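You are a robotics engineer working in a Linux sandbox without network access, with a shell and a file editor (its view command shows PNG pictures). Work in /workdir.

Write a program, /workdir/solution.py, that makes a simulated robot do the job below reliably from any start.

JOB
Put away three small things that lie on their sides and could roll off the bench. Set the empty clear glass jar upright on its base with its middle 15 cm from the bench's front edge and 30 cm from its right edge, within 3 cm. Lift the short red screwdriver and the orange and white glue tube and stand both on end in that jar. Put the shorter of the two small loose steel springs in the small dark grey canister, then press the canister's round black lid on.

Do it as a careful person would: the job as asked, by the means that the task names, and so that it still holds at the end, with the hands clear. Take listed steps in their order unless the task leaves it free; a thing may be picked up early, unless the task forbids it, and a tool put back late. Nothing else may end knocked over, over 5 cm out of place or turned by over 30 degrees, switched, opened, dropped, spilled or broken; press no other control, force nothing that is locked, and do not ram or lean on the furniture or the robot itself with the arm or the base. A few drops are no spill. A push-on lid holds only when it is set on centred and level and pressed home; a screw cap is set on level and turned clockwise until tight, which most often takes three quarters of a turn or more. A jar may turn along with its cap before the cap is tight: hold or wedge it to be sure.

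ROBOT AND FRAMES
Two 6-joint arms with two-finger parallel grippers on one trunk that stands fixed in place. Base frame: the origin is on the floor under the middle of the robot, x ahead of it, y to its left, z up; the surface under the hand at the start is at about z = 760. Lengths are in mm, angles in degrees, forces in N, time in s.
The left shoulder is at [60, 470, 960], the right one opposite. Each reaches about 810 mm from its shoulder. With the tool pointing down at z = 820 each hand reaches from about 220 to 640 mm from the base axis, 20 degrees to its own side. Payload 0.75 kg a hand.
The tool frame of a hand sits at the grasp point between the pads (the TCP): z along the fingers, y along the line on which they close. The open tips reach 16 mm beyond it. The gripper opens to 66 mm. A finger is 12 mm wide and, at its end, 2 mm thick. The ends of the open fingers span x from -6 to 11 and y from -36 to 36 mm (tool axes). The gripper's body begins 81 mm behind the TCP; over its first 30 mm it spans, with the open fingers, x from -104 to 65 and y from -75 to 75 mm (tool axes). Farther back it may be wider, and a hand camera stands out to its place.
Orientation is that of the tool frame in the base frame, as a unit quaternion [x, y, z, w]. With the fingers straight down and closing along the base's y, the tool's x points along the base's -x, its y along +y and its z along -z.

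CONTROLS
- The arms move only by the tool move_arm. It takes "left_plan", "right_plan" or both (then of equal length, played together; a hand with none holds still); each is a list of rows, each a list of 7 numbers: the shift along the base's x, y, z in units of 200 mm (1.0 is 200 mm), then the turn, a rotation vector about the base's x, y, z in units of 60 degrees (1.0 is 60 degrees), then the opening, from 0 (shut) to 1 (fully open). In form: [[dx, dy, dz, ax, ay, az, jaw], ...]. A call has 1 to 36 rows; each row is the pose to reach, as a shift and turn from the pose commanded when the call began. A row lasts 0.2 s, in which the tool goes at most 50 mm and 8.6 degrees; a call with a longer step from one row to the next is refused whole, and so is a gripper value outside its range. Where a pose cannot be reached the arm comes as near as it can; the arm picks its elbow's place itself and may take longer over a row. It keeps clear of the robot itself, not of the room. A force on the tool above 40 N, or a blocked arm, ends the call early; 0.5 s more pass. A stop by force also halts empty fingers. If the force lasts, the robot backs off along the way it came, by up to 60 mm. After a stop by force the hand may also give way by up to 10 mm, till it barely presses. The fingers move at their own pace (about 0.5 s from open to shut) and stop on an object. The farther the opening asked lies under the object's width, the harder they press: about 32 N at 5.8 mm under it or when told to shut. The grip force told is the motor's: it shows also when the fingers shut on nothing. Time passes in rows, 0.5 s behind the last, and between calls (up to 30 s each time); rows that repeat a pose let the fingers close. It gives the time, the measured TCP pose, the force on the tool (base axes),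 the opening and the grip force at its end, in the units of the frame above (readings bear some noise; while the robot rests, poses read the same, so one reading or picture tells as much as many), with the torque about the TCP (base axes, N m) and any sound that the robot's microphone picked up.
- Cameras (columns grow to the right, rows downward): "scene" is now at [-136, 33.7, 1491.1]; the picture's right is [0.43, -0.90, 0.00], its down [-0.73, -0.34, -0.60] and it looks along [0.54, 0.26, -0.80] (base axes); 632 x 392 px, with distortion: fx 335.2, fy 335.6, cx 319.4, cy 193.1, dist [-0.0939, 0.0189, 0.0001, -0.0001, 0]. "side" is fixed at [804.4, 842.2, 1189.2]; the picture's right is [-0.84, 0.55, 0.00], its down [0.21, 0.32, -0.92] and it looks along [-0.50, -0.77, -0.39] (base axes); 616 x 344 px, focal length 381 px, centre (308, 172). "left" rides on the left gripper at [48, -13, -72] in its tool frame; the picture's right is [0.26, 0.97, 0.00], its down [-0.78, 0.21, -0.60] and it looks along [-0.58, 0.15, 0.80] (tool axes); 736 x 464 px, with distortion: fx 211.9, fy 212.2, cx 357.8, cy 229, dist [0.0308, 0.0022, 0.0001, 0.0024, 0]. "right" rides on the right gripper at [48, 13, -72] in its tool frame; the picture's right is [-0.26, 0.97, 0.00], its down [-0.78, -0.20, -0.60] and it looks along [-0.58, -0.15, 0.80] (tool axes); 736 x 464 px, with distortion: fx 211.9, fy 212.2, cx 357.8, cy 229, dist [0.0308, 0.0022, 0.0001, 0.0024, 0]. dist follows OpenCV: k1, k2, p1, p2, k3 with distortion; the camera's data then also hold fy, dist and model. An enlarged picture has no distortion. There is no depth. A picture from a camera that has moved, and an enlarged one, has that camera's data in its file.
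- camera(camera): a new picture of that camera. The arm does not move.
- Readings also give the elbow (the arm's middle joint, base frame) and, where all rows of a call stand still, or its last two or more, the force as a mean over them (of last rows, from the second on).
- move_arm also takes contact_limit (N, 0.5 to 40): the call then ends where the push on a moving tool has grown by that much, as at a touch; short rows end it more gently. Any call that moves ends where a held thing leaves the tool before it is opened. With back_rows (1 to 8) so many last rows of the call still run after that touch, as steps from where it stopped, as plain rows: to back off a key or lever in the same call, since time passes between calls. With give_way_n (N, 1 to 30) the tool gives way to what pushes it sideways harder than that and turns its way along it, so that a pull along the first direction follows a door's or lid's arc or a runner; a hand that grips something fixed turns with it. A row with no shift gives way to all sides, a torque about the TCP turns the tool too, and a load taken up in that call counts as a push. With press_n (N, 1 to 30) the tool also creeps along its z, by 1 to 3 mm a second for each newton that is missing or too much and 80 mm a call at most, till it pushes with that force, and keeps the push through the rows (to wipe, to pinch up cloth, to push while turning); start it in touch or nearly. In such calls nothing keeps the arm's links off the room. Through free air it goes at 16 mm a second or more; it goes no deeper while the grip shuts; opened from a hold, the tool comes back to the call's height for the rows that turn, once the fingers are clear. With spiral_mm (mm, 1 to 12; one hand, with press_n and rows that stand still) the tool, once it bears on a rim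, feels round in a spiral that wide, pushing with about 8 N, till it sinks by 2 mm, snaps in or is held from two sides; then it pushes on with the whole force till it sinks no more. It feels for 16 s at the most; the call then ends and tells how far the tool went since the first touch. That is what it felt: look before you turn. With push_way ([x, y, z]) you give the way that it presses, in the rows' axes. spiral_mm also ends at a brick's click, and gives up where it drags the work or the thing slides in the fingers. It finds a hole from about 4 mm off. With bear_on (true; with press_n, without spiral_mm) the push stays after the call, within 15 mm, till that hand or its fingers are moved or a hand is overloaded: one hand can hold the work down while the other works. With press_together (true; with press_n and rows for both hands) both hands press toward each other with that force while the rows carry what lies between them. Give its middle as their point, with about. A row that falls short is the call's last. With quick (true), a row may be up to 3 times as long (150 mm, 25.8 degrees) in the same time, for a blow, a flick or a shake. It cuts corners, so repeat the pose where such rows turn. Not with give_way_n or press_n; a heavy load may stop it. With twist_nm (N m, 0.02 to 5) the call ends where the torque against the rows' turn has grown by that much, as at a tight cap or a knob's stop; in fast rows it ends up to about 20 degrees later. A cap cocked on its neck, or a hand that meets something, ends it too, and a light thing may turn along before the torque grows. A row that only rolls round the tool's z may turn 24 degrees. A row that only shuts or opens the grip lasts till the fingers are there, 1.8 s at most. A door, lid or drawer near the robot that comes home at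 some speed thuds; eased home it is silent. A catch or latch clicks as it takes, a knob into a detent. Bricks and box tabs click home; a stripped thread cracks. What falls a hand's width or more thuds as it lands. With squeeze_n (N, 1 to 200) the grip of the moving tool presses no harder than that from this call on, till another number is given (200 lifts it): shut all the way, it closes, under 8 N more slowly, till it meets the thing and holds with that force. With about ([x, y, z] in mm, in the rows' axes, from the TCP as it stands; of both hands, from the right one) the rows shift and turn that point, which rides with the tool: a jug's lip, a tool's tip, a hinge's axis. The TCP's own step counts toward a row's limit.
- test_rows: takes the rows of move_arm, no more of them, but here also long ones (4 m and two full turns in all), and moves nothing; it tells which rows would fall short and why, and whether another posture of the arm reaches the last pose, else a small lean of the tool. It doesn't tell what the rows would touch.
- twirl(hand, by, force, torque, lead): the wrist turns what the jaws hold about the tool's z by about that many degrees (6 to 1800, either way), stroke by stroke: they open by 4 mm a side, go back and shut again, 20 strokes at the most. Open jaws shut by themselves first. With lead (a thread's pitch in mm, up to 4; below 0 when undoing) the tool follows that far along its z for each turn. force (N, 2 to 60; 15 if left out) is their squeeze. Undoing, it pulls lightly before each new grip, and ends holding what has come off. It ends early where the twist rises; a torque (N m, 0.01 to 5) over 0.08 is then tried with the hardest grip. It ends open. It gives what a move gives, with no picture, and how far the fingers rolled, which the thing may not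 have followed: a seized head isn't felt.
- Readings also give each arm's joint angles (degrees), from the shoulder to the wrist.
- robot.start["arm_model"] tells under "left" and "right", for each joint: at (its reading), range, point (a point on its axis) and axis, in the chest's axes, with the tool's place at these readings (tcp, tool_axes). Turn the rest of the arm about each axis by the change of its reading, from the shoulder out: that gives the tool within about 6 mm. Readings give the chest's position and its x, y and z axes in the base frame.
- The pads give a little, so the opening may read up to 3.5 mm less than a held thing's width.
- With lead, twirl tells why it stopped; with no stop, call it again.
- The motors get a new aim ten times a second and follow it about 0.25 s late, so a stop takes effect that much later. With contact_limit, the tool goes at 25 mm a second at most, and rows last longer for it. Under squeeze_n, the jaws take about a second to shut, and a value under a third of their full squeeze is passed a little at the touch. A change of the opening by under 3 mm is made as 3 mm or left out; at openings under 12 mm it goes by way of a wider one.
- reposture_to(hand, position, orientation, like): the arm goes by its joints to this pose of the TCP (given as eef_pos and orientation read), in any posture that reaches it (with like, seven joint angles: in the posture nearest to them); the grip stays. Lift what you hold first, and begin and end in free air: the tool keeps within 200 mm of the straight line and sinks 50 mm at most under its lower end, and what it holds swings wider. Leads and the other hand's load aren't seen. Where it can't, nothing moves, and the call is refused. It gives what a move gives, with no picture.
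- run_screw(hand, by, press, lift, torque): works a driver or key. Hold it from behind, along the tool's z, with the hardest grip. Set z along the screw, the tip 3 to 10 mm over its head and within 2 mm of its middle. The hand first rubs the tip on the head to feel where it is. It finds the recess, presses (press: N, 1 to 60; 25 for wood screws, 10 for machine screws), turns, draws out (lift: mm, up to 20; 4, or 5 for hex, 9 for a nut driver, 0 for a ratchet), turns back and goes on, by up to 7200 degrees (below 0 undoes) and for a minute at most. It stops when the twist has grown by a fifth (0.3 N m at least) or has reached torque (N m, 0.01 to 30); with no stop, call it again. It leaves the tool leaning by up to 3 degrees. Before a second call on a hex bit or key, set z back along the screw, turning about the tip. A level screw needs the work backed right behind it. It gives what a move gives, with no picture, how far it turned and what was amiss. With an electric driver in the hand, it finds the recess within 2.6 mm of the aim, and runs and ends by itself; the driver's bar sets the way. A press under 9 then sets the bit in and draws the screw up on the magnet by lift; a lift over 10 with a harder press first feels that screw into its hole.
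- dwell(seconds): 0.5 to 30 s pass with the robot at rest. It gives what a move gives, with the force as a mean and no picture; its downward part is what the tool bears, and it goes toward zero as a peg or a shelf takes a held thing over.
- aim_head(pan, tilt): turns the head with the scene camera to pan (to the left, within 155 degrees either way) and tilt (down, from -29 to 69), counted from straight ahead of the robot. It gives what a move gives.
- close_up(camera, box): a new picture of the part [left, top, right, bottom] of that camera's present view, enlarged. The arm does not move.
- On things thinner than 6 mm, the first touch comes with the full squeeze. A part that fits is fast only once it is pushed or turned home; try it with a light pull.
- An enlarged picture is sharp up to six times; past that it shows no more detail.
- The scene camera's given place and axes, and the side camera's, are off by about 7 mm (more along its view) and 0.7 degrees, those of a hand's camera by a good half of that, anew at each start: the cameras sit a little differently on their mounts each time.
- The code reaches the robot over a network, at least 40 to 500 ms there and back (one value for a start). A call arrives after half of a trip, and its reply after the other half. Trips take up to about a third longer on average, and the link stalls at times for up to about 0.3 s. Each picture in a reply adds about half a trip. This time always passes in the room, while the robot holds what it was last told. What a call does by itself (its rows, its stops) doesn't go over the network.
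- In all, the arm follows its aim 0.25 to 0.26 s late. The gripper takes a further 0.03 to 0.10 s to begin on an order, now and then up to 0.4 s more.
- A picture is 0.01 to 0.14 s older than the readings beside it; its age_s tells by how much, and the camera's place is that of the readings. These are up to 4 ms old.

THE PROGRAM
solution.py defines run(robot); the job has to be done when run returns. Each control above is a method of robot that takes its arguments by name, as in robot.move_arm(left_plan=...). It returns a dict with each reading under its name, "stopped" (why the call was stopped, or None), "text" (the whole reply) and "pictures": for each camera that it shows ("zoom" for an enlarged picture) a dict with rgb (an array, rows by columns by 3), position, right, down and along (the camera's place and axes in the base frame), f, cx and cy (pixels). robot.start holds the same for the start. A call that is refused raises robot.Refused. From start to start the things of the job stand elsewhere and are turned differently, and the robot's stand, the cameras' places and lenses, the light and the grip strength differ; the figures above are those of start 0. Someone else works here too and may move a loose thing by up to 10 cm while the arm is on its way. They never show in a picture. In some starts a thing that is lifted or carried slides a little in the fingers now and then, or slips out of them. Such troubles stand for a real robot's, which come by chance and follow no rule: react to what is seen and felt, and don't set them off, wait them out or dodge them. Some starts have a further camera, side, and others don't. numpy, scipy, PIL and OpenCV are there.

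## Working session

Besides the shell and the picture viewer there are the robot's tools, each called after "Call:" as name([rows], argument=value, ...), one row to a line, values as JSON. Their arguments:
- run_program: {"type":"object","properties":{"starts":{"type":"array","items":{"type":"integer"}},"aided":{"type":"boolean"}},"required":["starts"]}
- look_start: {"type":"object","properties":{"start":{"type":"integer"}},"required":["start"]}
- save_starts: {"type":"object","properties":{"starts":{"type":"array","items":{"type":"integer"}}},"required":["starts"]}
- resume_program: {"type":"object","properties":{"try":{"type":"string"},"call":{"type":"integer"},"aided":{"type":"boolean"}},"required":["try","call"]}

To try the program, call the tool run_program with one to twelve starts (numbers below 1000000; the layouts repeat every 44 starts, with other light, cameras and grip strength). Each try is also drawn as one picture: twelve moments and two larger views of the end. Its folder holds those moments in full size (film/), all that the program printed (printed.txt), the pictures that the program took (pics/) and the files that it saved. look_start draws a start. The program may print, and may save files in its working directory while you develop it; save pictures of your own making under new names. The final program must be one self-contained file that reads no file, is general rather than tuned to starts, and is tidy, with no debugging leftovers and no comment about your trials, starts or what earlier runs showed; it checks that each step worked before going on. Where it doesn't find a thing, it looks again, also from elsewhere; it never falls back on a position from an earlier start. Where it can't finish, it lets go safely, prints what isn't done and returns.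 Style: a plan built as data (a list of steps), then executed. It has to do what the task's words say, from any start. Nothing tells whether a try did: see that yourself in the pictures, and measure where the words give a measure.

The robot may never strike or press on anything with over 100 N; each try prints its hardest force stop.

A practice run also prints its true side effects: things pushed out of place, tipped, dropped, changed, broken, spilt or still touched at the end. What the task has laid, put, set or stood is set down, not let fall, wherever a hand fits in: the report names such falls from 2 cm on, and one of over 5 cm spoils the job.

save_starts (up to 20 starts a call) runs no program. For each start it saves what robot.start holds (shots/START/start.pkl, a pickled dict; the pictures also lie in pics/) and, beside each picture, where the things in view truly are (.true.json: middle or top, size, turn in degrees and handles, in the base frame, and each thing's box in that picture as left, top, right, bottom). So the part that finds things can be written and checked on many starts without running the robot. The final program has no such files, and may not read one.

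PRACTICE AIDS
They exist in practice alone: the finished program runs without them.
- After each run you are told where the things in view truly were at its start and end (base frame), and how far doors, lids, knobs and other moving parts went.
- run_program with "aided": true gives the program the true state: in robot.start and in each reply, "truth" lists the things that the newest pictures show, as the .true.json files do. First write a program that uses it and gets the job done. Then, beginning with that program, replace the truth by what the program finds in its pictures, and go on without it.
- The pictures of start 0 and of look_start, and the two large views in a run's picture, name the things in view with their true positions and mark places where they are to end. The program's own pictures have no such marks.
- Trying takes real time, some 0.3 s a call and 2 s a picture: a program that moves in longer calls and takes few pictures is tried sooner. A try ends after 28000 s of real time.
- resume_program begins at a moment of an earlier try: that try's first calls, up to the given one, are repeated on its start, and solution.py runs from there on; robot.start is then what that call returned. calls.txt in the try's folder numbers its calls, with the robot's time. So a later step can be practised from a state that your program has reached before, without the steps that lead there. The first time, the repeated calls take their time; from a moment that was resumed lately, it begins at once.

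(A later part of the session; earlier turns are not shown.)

```bash
cd /workdir && ls && wc -l src/* && cat build.py && cat src/a_core.py src/b_robot.py
```

```text
ba.py
ba_006_start10.pkl
ba_006_start3.pkl
build.py
calib1.py
devwrap.py
exp1.py
exp2.py
exp3.py
exp4.py
exp5.py
fing.py
fing2.py
fitk.py
geo.py
lib0.py
mont.py
off.py
pics
plot.py
ref10.npy
ref3.npy
runs
shots
solution.py
src
start0
stops.py
t1.py
t10.py
t11.py
t12.py
t13.py
t14.py
t15.py
t16.py
t17.py
t18.py
t19.py
t2.py
t20.py
t21.py
t22.py
t3.py
t4.py
t5.py
t6.py
t7.py
t8.py
t9.py
tab.py
v
  322 src/a_core.py
  146 src/b_robot.py
  178 src/c_calib.py
  273 src/d_vision.py
   77 src/e_bench.py
  293 src/f_hands.py
  318 src/g_job.py
 1607 total
import glob,pickle,sys,re
s=''.join(open(f).read() for f in sorted(glob.glob('/workdir/src/*.py')))
if sys.argv[1:]==['final']:
    s=''.join(l for l in s.splitlines(True) if not l.rstrip().endswith('#dev'))
else:
    s+=''.join(open(f).read() for f in sys.argv[1:])+open('/workdir/devwrap.py').read()+'_CAL={}\n'
open('/workdir/solution.py','w').write(s); compile(s,'s','exec')
"""Put the screwdriver and the glue tube in the jar and the short spring in the canister.

The arms' readings are off by joint offsets, so the program first calibrates both arms and
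the cameras against each other from pictures of the bench. All later poses are true poses in
the base frame (mm, radians unless a name says degrees), held as 4 x 4 matrices.
"""
import collections
import copy
import itertools

import cv2
import numpy as np
from scipy import ndimage
from scipy.spatial import ConvexHull
from scipy.spatial.transform import Rotation

TABLE = 760.0
UP = np.array([0.0, 0.0, 1.0])
OPEN = 66.0
PADS = np.array([3.0, 0.0, 16.0])  # middle between the ends of the fingers, in the tool frame
# Cross sections of one finger: tool z, half width along x, inner and outer face along y.
FINGER = np.array([[16, 5.5, 0, 1.6], [0, 11, 1.4, 8], [-20, 18, 3.2, 17],
                   [-40, 26, 5, 25], [-55, 30, 6.3, 27], [-78, 30, 6.3, 27]])


class Trouble(Exception):
    """A step did not work out."""


# ---------------------------------------------------------------- geometry

def unit(v):
    v = np.asarray(v, float)
    return v / np.linalg.norm(v, axis=-1, keepdims=True)


def rot(vector):
    return cv2.Rodrigues(np.asarray(vector, float))[0]


def rotvec(matrix):
    return Rotation.from_matrix(matrix[:3, :3]).as_rotvec()


def pose(rotation, position):
    matrix = np.eye(4)
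    matrix[:3, :3], matrix[:3, 3] = rotation, position
    return matrix


def inverse(matrix):
    return pose(matrix[:3, :3].T, -matrix[:3, :3].T @ matrix[:3, 3])


def apply(matrix, points):
    return np.asarray(points, float) @ matrix[:3, :3].T + matrix[:3, 3]


def shifted(matrix, by):
    return pose(matrix[:3, :3], matrix[:3, 3] + by)


def difference(target, now):
    """Shift and turn (base axes) that lead from one pose to another."""
    return target[:3, 3] - now[:3, 3], rotvec(target[:3, :3] @ now[:3, :3].T)


def blend(first, last, share):
    shift, turn = difference(last, first)
    return pose(rot(turn * share) @ first[:3, :3], first[:3, 3] + shift * share)


def flat(degrees):
    """The level direction with this heading."""
    a = np.radians(degrees)
    return np.array([np.cos(a), np.sin(a), 0.0])


def heading_of(vector):
    return np.degrees(np.arctan2(vector[1], vector[0]))


def facing(heading, pitch=0.0, spin=0.0):
    """Tool axes: fingers down, swung forward by pitch along heading, spun about themselves."""
    return (rot(UP * np.radians(heading)) @ rot([0, -np.radians(pitch), 0])
            @ np.diag([-1.0, 1.0, -1.0]) @ rot(UP * np.radians(spin)))


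def pads_at(rotation, point):
    """The tool pose that has the middle of the fingertips' ends at a point."""
    return pose(rotation, point - rotation @ PADS)


def skew(v):
    return np.cross(np.eye(3), np.asarray(v)[..., None, :])


def fingers(gap):
    """Corners of the cross sections of both fingers in the tool frame."""
    return np.array([[[PADS[0] + sx * half, side * (gap / 2 + y), z]
                      for z, half, *faces in FINGER for sx in (-1, 1) for y in faces]
                     for side in (-1, 1)])


def block(*ranges):
    """Points all through a box."""
    return np.array(list(itertools.product(*(np.linspace(low, high, int((high - low) / 20) + 2)
                                             for low, high in ranges))))


# The rest of a hand in the tool frame: finger rail, camera, camera bracket and wrist.
HAND = [block((-30, 30), (-75, 75), (-111, -78)), block((30, 65), (-32, 32), (-111, -77)),
        block((-104, -30), (-25, 25), (-135, -81)), block((-30, 30), (-32, 32), (-225, -111))]


# ---------------------------------------------------------------- cameras

class View:
    """One picture with its camera model."""

    def __init__(self, picture, camera, joints=None):
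        self.rgb = np.ascontiguousarray(picture['rgb'])
        self.camera, self.joints = camera, joints
        axes = np.array([picture['right'], picture['down'], picture['along']], float).T
        self.told = pose(Rotation.from_matrix(axes).as_matrix(), picture['position'])
        self.pose = self.told
        self.focal = np.array([picture['f'], picture.get('fy', picture['f'])], float)
        self.middle = np.array([picture['cx'], picture['cy']], float)
        dist = picture.get('dist')
        self.dist = np.zeros(5) if dist is None else np.array(dist, float)
        self.size = np.array(self.rgb.shape[1::-1])
        self.free = np.full(self.rgb.shape[:2], 255, np.uint8)
        self.blockers = []

    @property
    def place(self):
        return self.pose[:3, 3]

    def project(self, points):
        """Pixels of base-frame points; far outside the picture for those behind the camera."""
        q = (np.asarray(points, float) - self.place) @ self.pose[:3, :3]
        depth = np.maximum(q[..., 2], 1e-3)
        x, y = np.clip(q[..., 0] / depth, -4, 4), np.clip(q[..., 1] / depth, -4, 4)
        if self.dist.any():
            k1, k2, p1, p2, k3 = self.dist
            r2 = x * x + y * y
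            gain = 1 + r2 * (k1 + r2 * (k2 + r2 * k3))
            x, y = (x * gain + 2 * p1 * x * y + p2 * (r2 + 2 * x * x),
                    y * gain + 2 * p2 * x * y + p1 * (r2 + 2 * y * y))
        return np.stack([x, y], -1) * self.focal + self.middle

    def sample(self, image, points, smooth=True):
        """Values of an image of this view at base-frame points (0 outside the picture)."""
        pixels = self.project(points).astype(np.float32)
        count = pixels.size // 2
        grid = np.zeros((-(-count // 1024) * 1024, 2), np.float32)
        grid[:count] = pixels.reshape(-1, 2)
        found = cv2.remap(image, grid.reshape(-1, 1024, 2), None,
                          cv2.INTER_LINEAR if smooth else cv2.INTER_NEAREST)
        tail = image.shape[2:]
        return found.reshape((-1,) + tail)[:count].reshape(pixels.shape[:-1] + tail)

    def sees(self, points):
        return self.sample(self.free, points, smooth=False) > 0

    def scale(self, points):
        """Pixels per mm at these points."""
        return self.focal[0] / np.maximum((points - self.place) @ self.pose[:3, 2], 20)

    def crop(self, point, radius):
        """The part of the view that shows a ball round a point, or None."""
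        pixels = self.project(point + radius * np.array(list(itertools.product((-1, 1), repeat=3))))
        low = np.clip(pixels.min(0), 0, self.size).astype(int)
        high = np.clip(pixels.max(0), 0, self.size).astype(int)
        if (high - low).min() < 8:
            return None
        part = copy.copy(self)
        window = slice(low[1], high[1]), slice(low[0], high[0])
        part.rgb, part.free = self.rgb[window].copy(), self.free[window].copy()
        part.middle, part.size = self.middle - low, high - low
        return part

    def balance(self):
        """Scale the colours so that the bench top comes out an even light grey."""
        grid = plane_grid((240, 680), (-160, 460), TABLE, 4)
        colours = np.float32(self.sample(self.rgb, grid)[self.sees(grid)])
        colours = colours[colours.min(1) > np.maximum(0.7 * colours.max(1), 70)]
        if len(colours) > 40:
            white = np.median(colours[colours.sum(1) >= np.median(colours.sum(1))], 0)
            self.rgb = np.uint8(np.clip(self.rgb * (200 / np.maximum(white, 90)), 0, 255))

    def hide(self, points, margin=0.0):
        """Note a convex body that hides what lies behind it."""
        ahead = points[unit(points - self.place) @ self.pose[:3, 2] > 0.1]
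        if len(ahead) >= 3:
            self.blockers.append(ConvexHull(points).equations - [0, 0, 0, margin])
            hull = cv2.convexHull(np.int32(np.clip(self.project(ahead), -9000, 9000)))
            cv2.fillConvexPoly(self.free, hull, 0)
            cv2.polylines(self.free, [hull], True, 0, int(2 * margin * self.scale(ahead[0])) + 1)

    def shows(self, points, border):
        """Which points lie inside the picture by border pixels, with no known body before them."""
        pixels = self.project(points)
        shown = ((pixels > border) & (pixels < self.size - 1 - border)).all(1)
        for faces in self.blockers:
            rate = (points - self.place) @ faces[:, :3].T + 1e-9
            share = -(faces[:, :3] @ self.place + faces[:, 3]) / rate
            enters, leaves = np.where(rate < 0, share, 0).max(1), np.where(rate > 0, share, 1).min(1)
            shown &= enters >= np.minimum(leaves, 1)
        return shown


def plane_grid(x_range, y_range, z, step):
    """Points of a level grid; rows run along y, columns along x."""
    x, y = np.meshgrid(np.arange(*x_range, step), np.arange(*y_range, step))
    return np.stack([x, y, np.full_like(x, z)], -1).astype(float)


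# ---------------------------------------------------------------- arms

class Arm:
    """Kinematics of one arm, with the calibrated difference between read and true pose."""
    JOINTS = [0, 1, 3, 4, 5, 6]

    def __init__(self, name, start):
        model = start['arm_model'][name]
        chest = pose(np.array(start['chest axes']).T, start['chest position'])
        pick = lambda key: np.array([model[key][j] for j in self.JOINTS], float)
        self.name = name
        self.axes = unit(pick('axis')) @ chest[:3, :3].T
        self.points = apply(chest, pick('point'))
        self.zero, self.limits = np.radians(pick('at')), np.radians(pick('range'))
        tool_axes = Rotation.from_matrix(np.array(model['tool_axes']).T).as_matrix()
        self.tool = chest @ pose(tool_axes, model['tcp'])
        self.offsets = np.zeros(8)
        self.read(start)
        self.commanded, self.jaw = self.told, self.gap / OPEN
        self.lead, self.bias, self.doubt = np.zeros(6), np.zeros(6), 1.0
        self.load = None

    def read(self, reply):
        name = self.name
        self.joints = np.radians(reply[name + '_joint angles'])[self.JOINTS]
        self.told = pose(Rotation.from_quat(reply[name + '_orientation']).as_matrix(),
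                         reply[name + '_eef_pos'])
        self.gap = reply[name + '_finger_gap']
        self.force = np.array(reply[name + '_contact_force'])

    def chain(self, joints):
        """Joint axes, points on them and the tool pose."""
        turn, shift = np.eye(3), np.zeros(3)
        axes, points = np.empty((6, 3)), np.empty((6, 3))
        for j, angle in enumerate(joints - self.zero):
            axes[j], points[j] = turn @ self.axes[j], turn @ self.points[j] + shift
            turn = turn @ rot(self.axes[j] * angle)
            shift = points[j] - turn @ self.points[j]
        return axes, points, pose(turn, shift) @ self.tool

    def error_terms(self, joints):
        """Joint errors per calibration number: six offsets, sag of shoulder and elbow."""
        axes, points, tool = self.chain(joints)
        hand = apply(tool, [0, 0, -130])
        terms = np.c_[np.eye(6), np.zeros((6, 2))]
        for k, j in enumerate((1, 2)):
            terms[j, 6 + k] = axes[j] @ np.cross(hand - points[j], -UP) / 300
        return terms

    def correction(self, joints):
        """The rigid motion that takes read poses to true ones in this posture."""
        true = joints + self.error_terms(joints) @ self.offsets
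        return self.chain(true)[2] @ inverse(self.chain(joints)[2])

    @property
    def pose(self):
        return self.correction(self.joints) @ self.told

    def solve(self, target, seed):
        """Joint angles near the seed that give this read pose, or None."""
        joints = np.array(seed, float)
        for _ in range(40):
            axes, points, tool = self.chain(joints)
            shift, turn = difference(target, tool)
            if np.linalg.norm(shift) < 0.02 and np.linalg.norm(turn) < 2e-4:
                return joints
            jacobian = np.r_[np.cross(axes, tool[:3, 3] - points).T, 200 * axes.T]
            step = np.linalg.solve(jacobian.T @ jacobian + 4 * np.eye(6),
                                   jacobian.T @ np.r_[shift, 200 * turn])
            joints += step * min(1.0, 0.5 / np.abs(step).max())
        return None

    def posture(self, target, margin=3.0):
        """Read joint angles for a true pose (elbow up, wrist bent down), or None."""
        wrist = apply(target, [0, 0, -200]) - self.points[0]
        seed = np.radians([0, 20, 75, 0, 85, 0])
        now = self.chain(seed)[1][4] - self.points[0]
        seed[0] += self.axes[0, 2] * np.radians(heading_of(wrist) - heading_of(now))
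        axes, _, tool = self.chain(seed)
        seed[5] += axes[5] @ rotvec(target[:3, :3] @ tool[:3, :3].T)
        joints = self.solve(target, seed)
        if joints is None:
            return None
        joints -= self.error_terms(joints) @ self.offsets
        joints = (joints + np.pi) % (2 * np.pi) - np.pi
        return joints if self.room(joints) > margin and joints[4] > 0.15 else None

    def command_for(self, told, joints):
        """The command that brings the arm to a read pose against its friction and sag.

        Each joint's lead runs from -1 to 1 over the band in which its friction holds it still.
        """
        tool = self.chain(joints)[2]
        load = np.hypot(*(apply(tool, [0, 0, -150]) - self.points[1])[:2]) / 500
        lag = self.lead * [0.1, 0.72 + 0.45 * load, 0.45, 0.05, 0.2, 0.15]
        lag[1] -= 1.3 * load
        aim = self.chain(joints + np.radians(lag))[2] @ inverse(tool) @ told
        return pose(rot(self.bias[3:]) @ aim[:3, :3], aim[:3, 3] + self.bias[:3])

    def room(self, joints):
        """Degrees to the nearest joint limit; a stretched elbow counts as one."""
        spare = np.degrees(np.minimum(joints - self.limits[:, 0], self.limits[:, 1] - joints))
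        spare[2] -= 14
        return spare.min()


class Body:
    """Moves the arms to true poses and takes calibrated pictures."""

    def __init__(self, robot):
        self.robot = robot
        self.arms = {name: Arm(name, robot.start) for name in ('left', 'right')}
        self.mounts = {name: np.zeros(6) for name in ('left', 'right', 'scene')}
        self.lenses = {name: View(robot.start['pictures'][name], name) for name in self.mounts}
        self.on_hand = {name: inverse(arm.told) @ self.lenses[name].told
                        for name, arm in self.arms.items()}
        self.reply = robot.start

    def call(self, control, **arguments):
        try:
            self.reply = getattr(self.robot, control)(**arguments)
        except self.robot.Refused as refusal:
            raise Trouble(f'{control} was refused: {refusal}')
        for arm in self.arms.values():
            arm.read(self.reply)
        return self.reply

    # ---- pictures

    def locate(self, view):
        """Give a view its calibrated camera pose."""
        mount = self.mounts[view.camera]
        view.pose = view.told @ pose(rot(mount[:3]), mount[3:])
        if view.joints is not None:
            view.pose = self.arms[view.camera].correction(view.joints) @ view.pose
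        return view

    def finish(self, picture, camera):
        arm = self.arms.get(camera)
        view = self.locate(View(picture, camera, arm.joints.copy() if arm else None))
        for other in self.arms.values():
            for points in fingers(other.gap):
                view.hide(apply(other.pose, points[points[:, 2] > -60]), 1.2)
            for points in HAND if other is not arm else ():
                view.hide(apply(other.pose, points))
        view.balance()
        return view

    def look(self, camera):
        self.lenses[camera] = self.finish(self.robot.camera(camera=camera)['pictures'][camera], camera)
        return self.lenses[camera]

    def eye(self, camera, tool=None):
        """The camera's model at its present place, or with its hand at a true pose."""
        view = copy.copy(self.lenses[camera])
        if camera in self.arms:
            mount = self.mounts[camera]
            tool = self.arms[camera].pose if tool is None else tool
            view.pose = tool @ self.on_hand[camera] @ pose(rot(mount[:3]), mount[3:])
        return view

    def zoom(self, camera, point, radius):
        """An enlarged picture of a ball round a point."""
        view = self.eye(camera)
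        rim = point + radius * np.r_[view.pose[:3, :2].T, -view.pose[:3, :2].T]
        pixels = view.project(rim)
        share = np.clip((np.ptp(pixels, axis=0) / view.size).max(), 1 / 6, 0.9)
        span = np.ceil(view.size * share)
        corner = np.clip(np.round(pixels.mean(0) - span / 2), 0, view.size - 1 - span)
        box = [int(n) for n in (*corner, *(corner + span))]
        return self.finish(self.robot.close_up(camera=camera, box=box)['pictures']['zoom'], camera)

    # ---- motion

    def play(self, arm, poses, **options):
        """Run commanded poses as rows; returns why the call stopped, or None."""
        rows, last = [], arm.commanded
        for target in poses:
            shift, turn = difference(target, last)
            count = int(max(np.linalg.norm(shift) / 48, np.degrees(np.linalg.norm(turn)) / 8.2)) + 1
            rows += [blend(last, target, (k + 1) / count) for k in range(count)]
            last = target
        for first in range(0, len(rows), 36):
            part = rows[first:first + 36]
            steps = [difference(target, arm.commanded) for target in part]
            plan = [[*map(float, shift / 200), *map(float, np.degrees(turn) / 60), float(arm.jaw)]
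                    for shift, turn in steps]
            stopped = self.call('move_arm', **{arm.name + '_plan': plan}, **options)['stopped']
            if stopped:
                arm.commanded, arm.doubt = arm.told, 1.0
                return stopped
            arm.commanded = part[-1]
        return None

    def route(self, arm, targets, stride):
        """Read poses and joints along straight lines through true poses."""
        path, now, joints = [], arm.told, arm.solve(arm.told, arm.joints)
        joints = arm.joints if joints is None else joints
        for target in targets:
            goal = arm.posture(target, margin=0)
            if goal is None:
                raise Trouble(f'the {arm.name} hand cannot reach {target[:3, 3].round()}')
            end = inverse(arm.correction(goal)) @ target
            exact = arm.solve(end, goal)
            goal = goal if exact is None else exact
            shift = end[:3, 3] - now[:3, 3]
            between = lambda share: arm.chain(joints + (goal - joints) * share)[2]
            sweep = sum(np.linalg.norm(difference(between((k + 1) / 6), between(k / 6))[1])
                        for k in range(6))
            count = int(np.ceil(max(np.linalg.norm(shift) / stride, np.degrees(sweep) / 6.5, 1)))
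            seed = joints
            for share in np.arange(1, count + 1) / count:
                turn = between(share) if sweep > 0.2 and share < 1 else blend(now, end, share)
                told = pose(turn[:3, :3], now[:3, 3] + shift * share)
                exact = arm.solve(told, seed)
                seed = joints + (goal - joints) * share if exact is None else exact
                path.append((told, seed))
            now, joints = end, goal
        return path

    def go(self, arm, *targets, stride=40.0, free=True, **options):
        """Move through true poses; in free air the miss at the end corrects later commands."""
        path = self.route(arm, targets, stride)
        poses, last = [], arm.solve(arm.told, arm.joints)
        for told, joints in path:
            step = joints - (arm.joints if last is None else last)
            arm.lead = np.clip(arm.lead + step / np.radians(0.08), -1, 1)
            poses.append(arm.command_for(told, joints))
            last = joints
        stopped = self.play(arm, poses + poses[-1:], **options)
        if free and not stopped:
            shift, turn = difference(path[-1][0], arm.told)
            arm.bias += arm.doubt * np.r_[np.clip(shift, -15, 15), np.clip(turn, -0.03, 0.03) / 2]
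            arm.doubt = 0.55
        return stopped

    def settle(self, arm, target, within=1.2, tries=7, **options):
        """Move to a true pose and correct until the tool is there; returns the miss in mm."""
        for _ in range(tries):
            self.go(arm, target, **options)
            miss = np.linalg.norm(apply(target, PADS) - apply(arm.pose, PADS))
            if miss < within:
                break
        return miss

    def jaws(self, arm, gap, **options):
        """Set the opening in mm and wait for the fingers."""
        arm.jaw = np.clip(gap / OPEN, 0, 1)
        self.play(arm, [arm.commanded] * 2, **options)
        return arm.gap
```

```bash
cd /workdir && cat src/f_hands.py
```

```text
# ---------------------------------------------------------------- moving among things

class Unreachable(Trouble):
    """No pose for a step is within reach and clear of obstacles."""


def raised(tool, height):
    return shifted(tool, UP * max(height - tool[2, 3], 0))


class Hands:
    """Moves the hands clear of obstacles and keeps track of the things."""

    def __init__(self, robot):
        self.body = Body(robot)
        self.arms = list(self.body.arms.values())
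        self.things = things()
        self.bench = self.views = None

    def other(self, arm):
        return next(one for one in self.arms if one is not arm)

    def heading(self, arm, point):
        return heading_of(point - arm.points[0])

    def distance(self, arm, points):
        """From the nearest of some points to the bench, its clutter, the jar or the canister."""
        room = min(self.bench.distance(points).min(), points[:, 2].min() - TABLE)
        for name in ('jar', 'canister'):
            thing = self.things[name]
            if thing.middle is not None and not (arm.load and arm.load.thing is thing):
                room = min(room, thing.distance(points).min())
        return room

    def room(self, arm, tool, joints):
        """The room round the hand and the forearm; the fingers need less of it, their ends none."""
        roots = fingers(24).reshape(-1, 3)
        elbow, _, wrist = arm.chain(joints)[1][2:5]
        return min(self.distance(arm, apply(tool, np.concatenate(HAND))),
                   self.distance(arm, apply(tool, roots[roots[:, 2] < -30])) + 8,
                   self.bench.distance(np.linspace(wrist, elbow, 10)).min() - 30)

    def strain(self, arm, tool):
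        """How bad a pose is: 0 if it is well within reach and clear of obstacles."""
        joints = arm.posture(tool)
        if joints is None:
            return np.inf
        return (max(32 - arm.room(joints), 0) ** 2 / 10
                + max(20 - self.room(arm, tool, joints), 0) ** 2 / 5)

    def easiest(self, options, what, limit=90):
        """Of (cost, arm, poses, ...) the one with the least cost and strain, without its cost."""
        best, least = None, limit
        for cost, arm, tools, *rest in sorted(options, key=lambda option: option[0]):
            for tool in tools:
                cost += self.strain(arm, tool) if cost < least else 0
            if cost < least:
                best, least = (arm, tools, *rest), cost
        self.note(what, 'cost', round(least, 1), best and best[0].name, best and best[2:], best and [(round(best[0].room(best[0].posture(t))), round(self.room(best[0], t, best[0].posture(t)))) for t in best[1]])  #dev
        if best is None:
            raise Unreachable(f'no hand can {what}')
        return best

    def check_load(self, arm):
        load = arm.load
        if load and arm.gap < load.gap - min(2.5, load.gap / 2):
            self.note('lost', load.thing.name, arm.gap, load.gap, arm.pose[:3, 3])  #dev
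            arm.load = None
            raise Trouble(f'the {load.thing.name} slipped out of the fingers')
        if load:
            load.follow(arm.pose)

    def move(self, arm, *targets, **options):
        """Move through free air; a stop that had no lasting cause is tried once more."""
        for _ in range(2):
            stopped = self.body.go(arm, *targets, **options)
            self.check_load(arm)
            if not stopped:
                return
            self.note('stopped', stopped)  #dev
            targets = targets[-1:] if len(targets) == 1 else None
            if targets is None:
                break
        raise Trouble(f'the {arm.name} hand was stopped: {stopped}')

    def settle(self, arm, target, within=1.0):
        for count in range(6):
            self.move(arm, target, stride=20)
            miss = np.linalg.norm(apply(target, PADS) - apply(arm.pose, PADS))
            if miss < within + 0.15 * count:
                break
        self.note('  settle', count + 1, round(miss, 1))  #dev

    def travel(self, arm, target):
        """Go to a pose over whatever stands in the way."""
        hanging = np.r_[[PADS], arm.load.points() if arm.load else np.zeros((0, 3))]
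        ways = []
        for height in (0, 880, 930, 990, 1060):
            way = [raised(arm.pose, height), raised(target, height), target]
            try:
                path = self.body.route(arm, way, 30)
            except Trouble:
                continue
            tools = [(arm.correction(joints) @ told, joints) for told, joints in path]
            rooms = [min(self.room(arm, tool, joints), self.distance(arm, apply(tool, hanging)))
                     for tool, joints in tools]
            shortfall = min(30, rooms[0], rooms[-1]) - min(rooms)
            ways.append((max(shortfall, 3), height, way, min(rooms)))
            if shortfall <= 3:
                break
        if not ways or min(ways)[3] < 2:
            raise Trouble(f'the {arm.name} hand has no free way')
        way = min(ways)[2]
        self.move(arm, *[tool for tool, last in zip(way, [arm.pose] + way)
                         if np.abs(tool - last).max() > 0.01] or [target])

    def park(self, arm):
        self.travel(arm, PARK[arm.name])

    # ---- looking

    def pictures(self, thing, cameras):
        """Enlarged pictures of a thing; whatever else a hand holds may hide it."""
        views = [self.body.zoom(camera, thing.middle, thing.extent + 12) for camera in cameras]
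        for view, arm in itertools.product(views, self.arms):
            if arm.load and arm.load.thing is not thing:
                view.hide(arm.load.thing.rim_points(), 2.0)
        return views

    def refit(self, thing, *cameras):
        """Update a resting thing's place from enlarged pictures; False if it is not there."""
        views = self.pictures(thing, cameras)
        guess = at_rest(thing, *thing.middle[:2], np.radians(heading_of(thing.axis)))
        middle, axis, score = fit_closely(thing, views, *guess)
        self.note('refit', thing.name, round(score, 2), 'by', middle - thing.middle, 'vs truth', self.off(thing, middle, axis), views, thing, middle, axis)  #dev
        if score >= thing.sure:
            thing.middle, thing.axis = middle, axis
        return score >= thing.sure

    def look_from_above(self, thing):
        """Bring a free hand's camera over the place where a thing is thought to be."""
        options = []
        for arm, pitch, turn, height in itertools.product(
                self.arms, (10, 25, 40), (0, -40, 40), (140, 190)):
            if not arm.load:
                rotation = facing(self.heading(arm, thing.middle) + turn, pitch)
                spot = np.r_[thing.middle[:2], TABLE + height]
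                options.append((pitch / 10 + abs(turn) / 20 + height / 20 - 7, arm, [pads_at(rotation, spot)]))
        arm, (tool,) = self.easiest(options, f'look at the {thing.name}')
        self.make_way(arm)
        self.travel(arm, tool)
        return arm

    def make_way(self, arm):
        """Send the other hand out of this one's way."""
        other = self.other(arm)
        if np.linalg.norm(other.pose[:3, 3] - PARK[other.name][:3, 3]) > 60:
            self.park(other)

    def spot(self, thing, views, near=None):
        """Find a thing on the bench, or near a point; doubtful places are looked at from close by."""
        low, high = self.bench.at(0, 0), self.bench.at(Bench.DEPTH, Bench.WIDTH)
        if near is not None:
            low, high = np.maximum(low, near - 170), np.minimum(high, near + 170)
        found = [place for place in search(thing, views, *np.c_[low, high][:2])
                 if self.bench.holds(place[0])]
        self.note('spot', thing.name, [(m[:2].round().tolist(), round(float(s), 2)) for m, _, s in found[:3]], self.true(thing))  #dev
        if not thing.afar and len(found) > 1 and found[0][2] > max(0.4, found[1][2] + 0.1):
            thing.middle, thing.axis, _ = found[0]
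            return True
        for middle, axis, _ in found[:8 if thing.afar else 3]:
            thing.middle, thing.axis = middle, axis
            try:
                if self.refit(thing, self.look_from_above(thing).name):
                    return True
            except Unreachable:
                continue
        thing.middle = None
        return False

    def glance(self, arm, point):
        """Pictures of the bench round a point, from several places near where the hand is."""
        views = [self.body.zoom('scene', point, 170)]
        start = raised(arm.pose, TABLE + 190)
        for x, y in ((0, 0), (-80, 0), (0, 80), (60, 0), (0, -80), (-120, -70), (-120, 70)):
            tool = shifted(start, [x, y, 0])
            if self.strain(arm, tool) < 40 and self.bench.holds(tool[:3, 3]):
                self.travel(arm, tool)
                views.append(self.body.look(arm.name))
                if arm.load:
                    views[-1].hide(arm.load.thing.rim_points(), 2.0)
        return views

    def seek(self, thing, arm=None):
        """Find a thing that is not where it was: first round that place, then on the whole bench."""
        near, thing.middle = thing.middle, None
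        if arm and near is not None and self.spot(thing, self.glance(arm, near), near):
            return
        for one in self.arms:
            self.park(one)
        self.views = survey(self.body)
        if not self.spot(thing, self.views):
            raise Trouble(f'the {thing.name} was not found')

    def home_in(self, thing, choose, heights):
        """Approach a resting thing along the fingers and look at it anew at each height.

        choose() gives the arm and its pose at the thing; the last estimate of both is returned.
        """
        backed = lambda tool, height: shifted(tool, tool[:3, 2] * height / tool[2, 2])
        for _ in range(4):
            arm, tool = choose()
            relative, start = inverse(thing.frame) @ tool, thing.middle
            self.make_way(arm)
            self.travel(arm, backed(tool, heights[0]))
            for height in heights:
                if height != heights[0]:
                    self.settle(arm, backed(thing.frame @ relative, height), 2.0)
                there = self.refit(thing, arm.name)
                if not there or np.linalg.norm(thing.middle - start) > 12:
                    self.move(arm, backed(tool, heights[0]))
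                    if not there:
                        self.seek(thing, arm)
                    break
            else:
                return arm, thing.frame @ relative
        raise Trouble(f'the {thing.name} did not stay in sight')

    # ---- holding

    def grip(self, arm, thing, width, force, centred=True):
        """Close the fingers on a thing that is this wide between them."""
        gap = self.body.jaws(arm, 0, squeeze_n=force)
        self.note('grip', thing.name, 'gap', gap, 'of', round(width, 1), self.body.reply[arm.name + '_finger_force'], 'force', arm.force)  #dev
        if not max(width - 4, width / 4) < gap < width + 3.5:
            self.body.jaws(arm, width + 8)
            raise Trouble(f'the fingers did not close on the {thing.name}')
        arm.load = Load(thing, arm.pose, gap)
        if centred:
            arm.load.middle[1], arm.load.axis = 0, unit(arm.load.axis * [1, 0, 1])

    def release(self, arm, by):
        arm.load = None
        self.body.jaws(arm, arm.gap + by)

    def touch_down(self, arm, tool, beyond):
        """Lower the hand a little beyond a pose; returns how far over that pose it came to rest."""
        self.body.go(arm, shifted(tool, -UP * beyond), stride=5, free=False)
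        self.check_load(arm)
        self.note('down', difference(arm.pose, tool)[0], arm.force)  #dev
        return arm.pose[2, 3] - tool[2, 3]

    def inspect(self, arm, *cameras):
        """Find out from enlarged pictures how a held thing lies in the fingers."""
        load, tool, thing = arm.load, arm.pose, arm.load.thing
        views = self.pictures(thing, cameras)
        pivot = load.middle + load.axis * (load.axis @ (PADS - load.middle))
        ways = np.array([load.axis, np.cross([0, 1, 0], load.axis), [0, 1, 0]])

        def place(numbers):
            turns = Rotation.from_rotvec(numbers[:, 3:] * [0, 1, 0])
            middles = pivot + turns.apply(load.middle - pivot + numbers[:, :3] @ ways)
            return apply(tool, middles), turns.apply(load.axis) @ tool[:3, :3].T

        middle, axis, score = fit_closely(thing, views, place, np.array([1, 0.7, 0.5, 2.5 / thing.length]),
                                          np.array([2.5, 1.5, 1.5, 0.07]))
        self.note('inspect', thing.name, round(score, 2), ways @ ((middle - thing.middle) @ tool[:3, :3]), round(np.degrees(np.cross(thing.axis, axis) @ tool[:3, 1]), 1), 'gap', arm.gap, 'vs truth', self.off(thing, middle, axis), views, thing, middle, axis)  #dev
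        if score >= 0.6 * thing.sure:
            thing.middle, thing.axis = middle, axis
            arm.load = Load(thing, tool, load.gap)


class Load:
    """A held thing: its middle and axis in the tool frame, and the opening of the fingers on it."""

    def __init__(self, thing, tool, gap):
        self.thing, self.gap = thing, gap
        self.middle, self.axis = apply(inverse(tool), thing.middle), thing.axis @ tool[:3, :3]

    def follow(self, tool):
        self.thing.middle, self.thing.axis = apply(tool, self.middle), tool[:3, :3] @ self.axis

    def points(self):
        local = copy.copy(self.thing)
        local.middle, local.axis = self.middle, self.axis
        return local.rim_points()

    def upright(self, heading, foot, tilt=0.0):
        """The tool pose that has the thing upright, or tilted, with its lower end at a point."""
        rotation = facing(heading, tilt + np.degrees(np.arctan2(-self.axis[0], -self.axis[2])))
        return pose(rotation, foot - rotation @ (self.middle - self.axis * self.thing.length / 2))
```

```bash
cd /workdir && cat src/g_job.py
```

```text
# ---------------------------------------------------------------- the job

JAR_PLACE = (150, 300)  # from the bench's front edge and right edge


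# How a lying thing goes into a vessel. Along its axis: where it is picked and where it is then
# held. Then the play beside each finger at the pick, the grip force, the height over the vessel's
# base and the distance from its middle at which it is let go, and how little the hand may lean.
Errand = collections.namedtuple('Errand', 'thing vessel pick hold play force floor aside opening stiff')


class Job(Hands):
    """The steps of the job."""

    def look_over_bench(self):
        for arm in reversed(self.arms):
            self.body.go(arm, PARK[arm.name])
        self.body.call('aim_head', pan=15, tilt=50)
        self.views = survey(self.body)
        calibrate(self.body, self.views)
        self.bench = Bench(self.views)
        for name in ('jar', 'canister', 'lid', 'screwdriver', 'tube'):
            self.spot(self.things[name], self.views)
        for name in ('jar', 'canister', 'lid'):
            if self.things[name].middle is not None:
                self.bench.forget(self.things[name].middle, self.things[name].radius + 18)

    def locate(self, *wanted):
        for thing in wanted:
            if thing.middle is None and not self.spot(thing, self.views):
                self.seek(thing)

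    # ---- jar

    def jar_goal(self):
        """The jar's place, edged away from a canister that stands close by."""
        goal = self.bench.at(*JAR_PLACE, self.things['jar'].length / 2)
        canister = self.things['canister']
        if canister.middle is not None:
            away = (goal - canister.middle) * [1, 1, 0]
            goal = goal + unit(away) * np.clip(90 - np.linalg.norm(away), 0, 10)
        return goal

    def pinch_wall(self, middle, heading, pitch, side):
        jar, depth = self.things['jar'], 15
        rotation = facing(heading, pitch)
        ahead = flat(heading) * depth / 2 * np.tan(np.radians(pitch))
        return pads_at(rotation, middle + side * (jar.radius - 1.5) * rotation[:, 1] + ahead
                       + UP * (jar.length / 2 - depth))

    def place_jar(self):
        jar, goal = self.things['jar'], self.jar_goal()
        self.locate(jar)

        def choose():
            options = [(pitch / 5 + abs(turn) / 10 + abs(last) / 10, arm,
                        [self.pinch_wall(place, self.heading(arm, place) + by, pitch, side)
                         for place, by in ((jar.middle, turn), (goal, last))], pitch, side)
                       for arm, pitch, side, turn, last in itertools.product(
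                           self.arms, range(0, 41, 5), (-1, 1), (0, -25, 25), (0, -25, 25))]
            arm, (tool, self.at_goal), *_ = self.easiest(options, 'carry the jar')
            self.body.jaws(arm, 20)
            return arm, tool

        arm, tool = self.home_in(jar, choose, (75,))
        self.settle(arm, shifted(tool, UP * 28), 2)
        self.settle(arm, tool, 2)
        self.grip(arm, jar, 4, 200, centred=False)
        self.carry_low(arm, self.at_goal)
        self.touch_down(arm, self.at_goal, 1.5)
        self.release(arm, 14)
        self.move(arm, shifted(arm.pose, UP * 30), stride=15)
        self.move(arm, shifted(arm.pose, -60 * arm.pose[:3, 2]))
        if not self.refit(jar, arm.name) or np.linalg.norm(jar.middle - goal) > 10:
            raise Trouble('the jar is not at its place')

    def carry_low(self, arm, target):
        """Carry the jar just over the bench, round or if need be over other things."""
        start, rim = arm.pose, arm.load.points()
        others = [thing for thing in self.things.values()
                  if thing.middle is not None and thing is not arm.load.thing]
        aside = unit(np.cross(UP, target[:3, 3] - start[:3, 3]))
        options = []
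        for lift, bend in itertools.product((18, 70), (0, -30, 30, -60, 60, -100, 100)):
            way = [shifted(start, UP * lift), shifted(blend(start, target, 0.5), UP * lift + aside * bend),
                   shifted(target, UP * lift)]
            points = np.concatenate([apply(blend(a, b, share), rim) for a, b in zip(way, way[1:])
                                     for share in np.linspace(0, 1, 12)])
            room = min([self.bench.distance(points).min()] + [t.distance(points).min() for t in others])
            options.append((lift / 5 + abs(bend) / 20 + max(16 - room, 0) ** 2 / 4, arm, way, lift, bend))
        way = self.easiest(options, 'find a way for the jar')[1]
        self.move(arm, way[0], stride=10)
        self.move(arm, *way[1:], stride=20)
        self.settle(arm, shifted(target, UP * 8), 3)

    # ---- screwdriver, tube and spring

    def grasps(self, arm, thing, errand):
        """Options for taking a lying thing from above, its lower end towards the hand's camera."""
        heading, point = heading_of(thing.axis), thing.at(errand.pick)
        ends = fingers(thing.width(errand.pick) + 2 * errand.play)[:, :4].reshape(-1, 3) - PADS
        for pitch, roll in itertools.product(range(-35, 36, 5), range(-21, 22, 7)):
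            rotation = rot(flat(heading) * np.radians(roll)) @ facing(heading, pitch)
            depth = min((point[2] + (ends @ rotation[2]).min() - TABLE - 0.5) / -rotation[2, 2], 6.0)
            if depth > 1.2:
                yield ((pitch - 10) ** 2 / 80 + roll ** 2 / 30 + 3 * max(3.5 - depth, 0) ** 2, arm,
                       [pads_at(rotation, point + rotation[:, 2] * depth)], pitch, roll)

    def can_take(self, arm, thing, errand):
        try:
            return bool(self.easiest(self.grasps(arm, thing, errand), f'take the {thing.name}', 40))
        except Unreachable:
            return False

    def pick_lying(self, arm, thing, errand):
        width = thing.width(errand.pick)
        self.body.jaws(arm, 50)
        choose = lambda: (arm, self.easiest(self.grasps(arm, thing, errand), f'take the {thing.name}')[1][0])
        _, tool = self.home_in(thing, choose, (80, 35))
        self.body.jaws(arm, width + 2 * errand.play)
        self.settle(arm, shifted(tool, UP * (width + 2)), 0.9)
        self.take_from_bench(arm, thing, tool, width, errand.force)

    def take_from_bench(self, arm, thing, tool, width, force):
        """Go down to a pose, to a touch if the fingers end near the bench, grip and lift."""
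        grazing = apply(tool, fingers(arm.gap).reshape(-1, 3))[:, 2].min() < TABLE + 2
        short = self.touch_down(arm, tool, 3.0 if grazing else 0.0)
        if short > 4:
            self.move(arm, shifted(arm.pose, UP * 50))
            raise Trouble(f'the fingers did not get down beside the {thing.name}')
        thing.middle = thing.middle + UP * (short + 0.5) * grazing
        self.grip(arm, thing, width, force)
        self.move(arm, shifted(arm.pose, UP * 70), stride=15)

    def lay_down(self, arm, errand):
        """Lay the load on a bare part of the bench where the other hand takes it easily."""
        load, other = arm.load, self.other(arm)
        thing, options = load.thing, []
        others = [one for one in self.things.values() if one.middle is not None and one is not thing]
        for back, left in itertools.product(range(80, 260, 25), range(70, 400, 25)):
            spot = self.bench.at(back, left, 2)
            room = min([self.bench.distance(spot[None])[0]] + [one.distance(spot[None])[0] for one in others])
            if room < thing.extent + 12:
                continue
            for turn, roll in itertools.product((0, -30, 30, -60, 60), (0, -10, 10, -20, 20)):
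                heading = self.heading(other, spot) + turn
                middle, axis = thing.resting(spot[0], spot[1], np.radians(heading))
                pitch = np.degrees(np.arcsin(axis[2]) + np.arctan2(load.axis[2], -load.axis[0]))
                rotation = rot(flat(heading) * np.radians(roll)) @ facing(heading, pitch)
                tool = pose(rotation, middle - rotation @ load.middle)
                ends = fingers(arm.gap + 5)[:, :4].reshape(-1, 3)
                sunk = max(TABLE - apply(tool, ends)[:, 2].min(), 0)
                cost = max(70 - room, 0) / 4 + max(130 - back, 0) / 10 + abs(turn) / 15 + abs(roll) / 4 + 4 * sunk
                options.append((cost, arm, [shifted(tool, UP * sunk)], middle, axis, pads_at(facing(heading, 10), spot)))
        options = [(cost + self.strain(other, rest[-1]), *rest) for cost, *rest in options[:]]
        _, (tool,), middle, axis, _ = self.easiest(options, f'lay the {thing.name} down')
        self.make_way(arm)
        self.travel(arm, shifted(tool, UP * 70))
        self.settle(arm, shifted(tool, UP * 10), 2)
        self.touch_down(arm, tool, 0.5)
        self.release(arm, 6)
        self.body.call('dwell', seconds=1.5)
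        self.move(arm, shifted(arm.pose, UP * 70), stride=12)
        thing.middle, thing.axis = middle, axis

    def hand_over(self, giver, s, lean, force):
        """Pass the load to the other hand, which takes its upper end at s, leaning by lean."""
        taker, thing = self.other(giver), giver.load.thing
        width = thing.width(s)

        def taking(heading):
            rotation = facing(heading + 180, lean + np.degrees(np.arctan2(
                -thing.axis @ flat(heading + 180), thing.axis[2])))
            return pads_at(rotation, thing.at(s))

        tilt = np.degrees(np.arccos(giver.load.axis[2]))
        spread = np.clip(180 + lean - tilt, 112, 150)
        lean = spread + tilt - 180
        options = []
        for back, left, height, turn, share in itertools.product(
                (140, 110, 170), (210, 250, 180), (150, 175), (0, -15, 15), (0, -6, 6)):
            heading = (-90 if giver.name == 'left' else 90) + turn
            tool = pads_at(facing(heading, spread / 2 + share), self.bench.at(back, left, height))
            giver.load.follow(tool)
            options.append((abs(turn) / 8 + abs(share) / 4 + height / 25 - 6 + abs(back - 140) / 30 + abs(left - 210) / 30, giver, [tool],
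                            heading, taking(heading)))
        giver.load.follow(giver.pose)
        options = [(cost + self.strain(taker, rest[-1]), *rest) for cost, *rest in options]
        _, (tool,), heading, meeting = self.easiest(options, f'pass the {thing.name} on')
        self.body.jaws(taker, width + 16)
        self.travel(giver, tool)
        self.travel(taker, shifted(meeting, -45 * meeting[:3, 2]))
        self.inspect(giver, 'left', 'right', 'scene')
        meeting = taking(heading)
        self.settle(taker, shifted(meeting, -20 * meeting[:3, 2]), 1.5)
        self.inspect(giver, 'left', 'right', 'scene')
        self.settle(taker, taking(heading), 1.0)
        self.grip(taker, thing, width, force)
        self.release(giver, 14)
        self.move(giver, shifted(giver.pose, -50 * giver.pose[:3, 2]), stride=15)
        self.check_load(taker)
        self.inspect(taker, 'left', 'right', 'scene')
        return taker

    def ways_in(self, arm, vessel, errand):
        """(cost, heading, foot) for the ways in which a hand may bring a thing into its vessel."""
        usual = self.heading(arm, vessel.middle)
        inside = [one for one in self.things.values() if one is not vessel and one.middle is not None
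                  and one.axis[2] > 0.6 and vessel.distance(one.at(10)[None])[0] == 0]
        if inside:
            away = heading_of(vessel.middle - inside[0].at(16))
            return [(0, away, vessel.at(errand.floor) + flat(away) * errand.aside)]
        return [(abs(turn) / 8, usual + turn, vessel.at(errand.floor) - flat(usual + turn) * errand.aside)
                for turn in (0, -15, 15, -30, 30, -50, 50, -75, 75)]

    def lower_into(self, arm, vessel, errand):
        """Lower the load upright into a vessel and let go."""
        thing = arm.load.thing

        def choose():
            options = [(cost + tilt * 4, arm, [arm.load.upright(heading, foot, tilt)], round(heading), tilt)
                       for cost, heading, foot in self.ways_in(arm, vessel, errand) for tilt in (0, 5, 10)]
            return arm, self.easiest(options, f'reach into the {vessel.name}')[1][0]

        hover = vessel.length - errand.floor + 8
        self.home_in(vessel, choose, (hover + 25,))
        self.settle(arm, shifted(choose()[1], UP * (hover + 5)), 2.0)
        self.inspect(arm, arm.name, 'scene')
        self.refit(vessel, arm.name)
        tool = choose()[1]
        self.settle(arm, shifted(tool, UP * hover), 1.0)
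        self.settle(arm, shifted(tool, UP * 10), 1.0)
        self.touch_down(arm, tool, 0.5)
        self.body.zoom(arm.name, vessel.middle, 55)  #dev
        self.note('held', self.true(thing), 'vessel', self.true(vessel))  #dev
        self.release(arm, errand.opening)
        self.move(arm, shifted(arm.pose, UP * 70), stride=12)
        self.body.zoom(arm.name, vessel.middle, 55)  #dev
        self.note('after', self.true(thing), 'vessel', self.true(vessel))  #dev

    def stow(self, errand):
        """One hand picks the thing up; the other takes its upper end and lowers it into its vessel."""
        thing, vessel = self.things[errand.thing], self.things[errand.vessel]
        self.locate(thing, vessel)
        direct = {arm: self.can_take(self.other(arm), thing, errand) for arm in self.arms}
        options = [(cost + errand.stiff * (lean - 10) + (0 if direct[arm] else 20), arm,
                    [pads_at(facing(heading, lean), foot + UP * errand.hold)], lean)
                   for arm in self.arms for cost, heading, foot in self.ways_in(arm, vessel, errand)
                   for lean in range(12, 46, 3)]
        taker, _, lean = self.easiest(options, f'reach into the {vessel.name}')
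        giver = self.other(taker)
        if not direct[taker] and self.can_take(taker, thing, errand) or not direct[taker] and thing.middle[1] > 200:
            self.pick_lying(taker, thing, errand)
            self.lay_down(taker, errand)
        self.pick_lying(giver, thing, errand)
        self.hand_over(giver, errand.hold, lean, errand.force)
        self.lower_into(taker, vessel, errand)

    # ---- lid

    def close_canister(self):
        lid, canister = self.things['lid'], self.things['canister']
        self.locate(lid, canister)

        def holding(place, heading, pitch):
            return pads_at(facing(heading, pitch), place + UP * (0.5 + 5.5 * np.sin(np.radians(pitch))))

        def choose():
            options = [(pitch / 3 + abs(turn) / 10 + abs(last) / 10, arm,
                        [holding(place, self.heading(arm, place) + by, pitch)
                         for place, by in ((lid.at(0), turn), (canister.at(45), last))], pitch, last)
                       for arm, pitch, turn, last in itertools.product(
                           self.arms, range(0, 36, 5), (0, -30, 30, -60, 60), (0, -30, 30))]
            arm, (tool, _), _, self.turn = self.easiest(options, 'bring the lid to the canister')
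            self.body.jaws(arm, 50)
            return arm, tool

        arm, tool = self.home_in(lid, choose, (80, 30))
        self.settle(arm, shifted(tool, UP * 10), 0.9)
        self.take_from_bench(arm, lid, tool, 2 * lid.radius, 20)
        onto = lambda: (arm, arm.load.upright(self.heading(arm, canister.middle) + self.turn, canister.at(49)))
        arm, tool = self.home_in(canister, onto, (55,))
        self.settle(arm, shifted(tool, UP * 14), 1.5)
        self.settle(arm, shifted(tool, UP * 3), 0.7)
        self.body.zoom(arm.name, canister.at(49), 35)  #dev
        self.note('before', self.true(lid), 'vessel', self.true(canister))  #dev
        self.body.play(arm, [arm.commanded] * 15, press_n=20, push_way=[0, 0, -1])
        self.note(self.body.reply['text'][:400], difference(tool, arm.pose)[0])  #dev
        self.body.zoom(arm.name, canister.at(49), 35)  #dev
        self.note('pressed', self.true(lid), 'vessel', self.true(canister))  #dev
        self.release(arm, 12)
        self.move(arm, shifted(arm.pose, UP * 60), stride=15)
        self.body.zoom(arm.name, canister.at(49), 35)  #dev
        self.note('after', self.true(lid), 'vessel', self.true(canister))  #dev


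PLAN = [('look over the bench', Job.look_over_bench),
        ('set the jar at its place', Job.place_jar),
        ('stand the screwdriver in the jar', Job.stow,
         Errand('screwdriver', 'jar', 42, 67, 3.5, 200, 4, 11.5, 14, 0.4)),
        ('stand the glue tube in the jar', Job.stow,
         Errand('tube', 'jar', 23.5, 47, 4, 20, 4, 14, 6, 1.5)),
        ('put the short spring in the canister', Job.stow,
         Errand('spring', 'canister', 6, 20.5, 4, 15, 24, 0, 5.5, 0.8)),
        ('press the lid on the canister', Job.close_canister)]


def run(robot):
    job = Job(robot)
    for what, step, *details in PLAN:
        job.note('==', what)  #dev
        try:
            step(job, *details)
        except Trouble as trouble:
            print(f'Not done: {what} ({trouble}).')
            return
```

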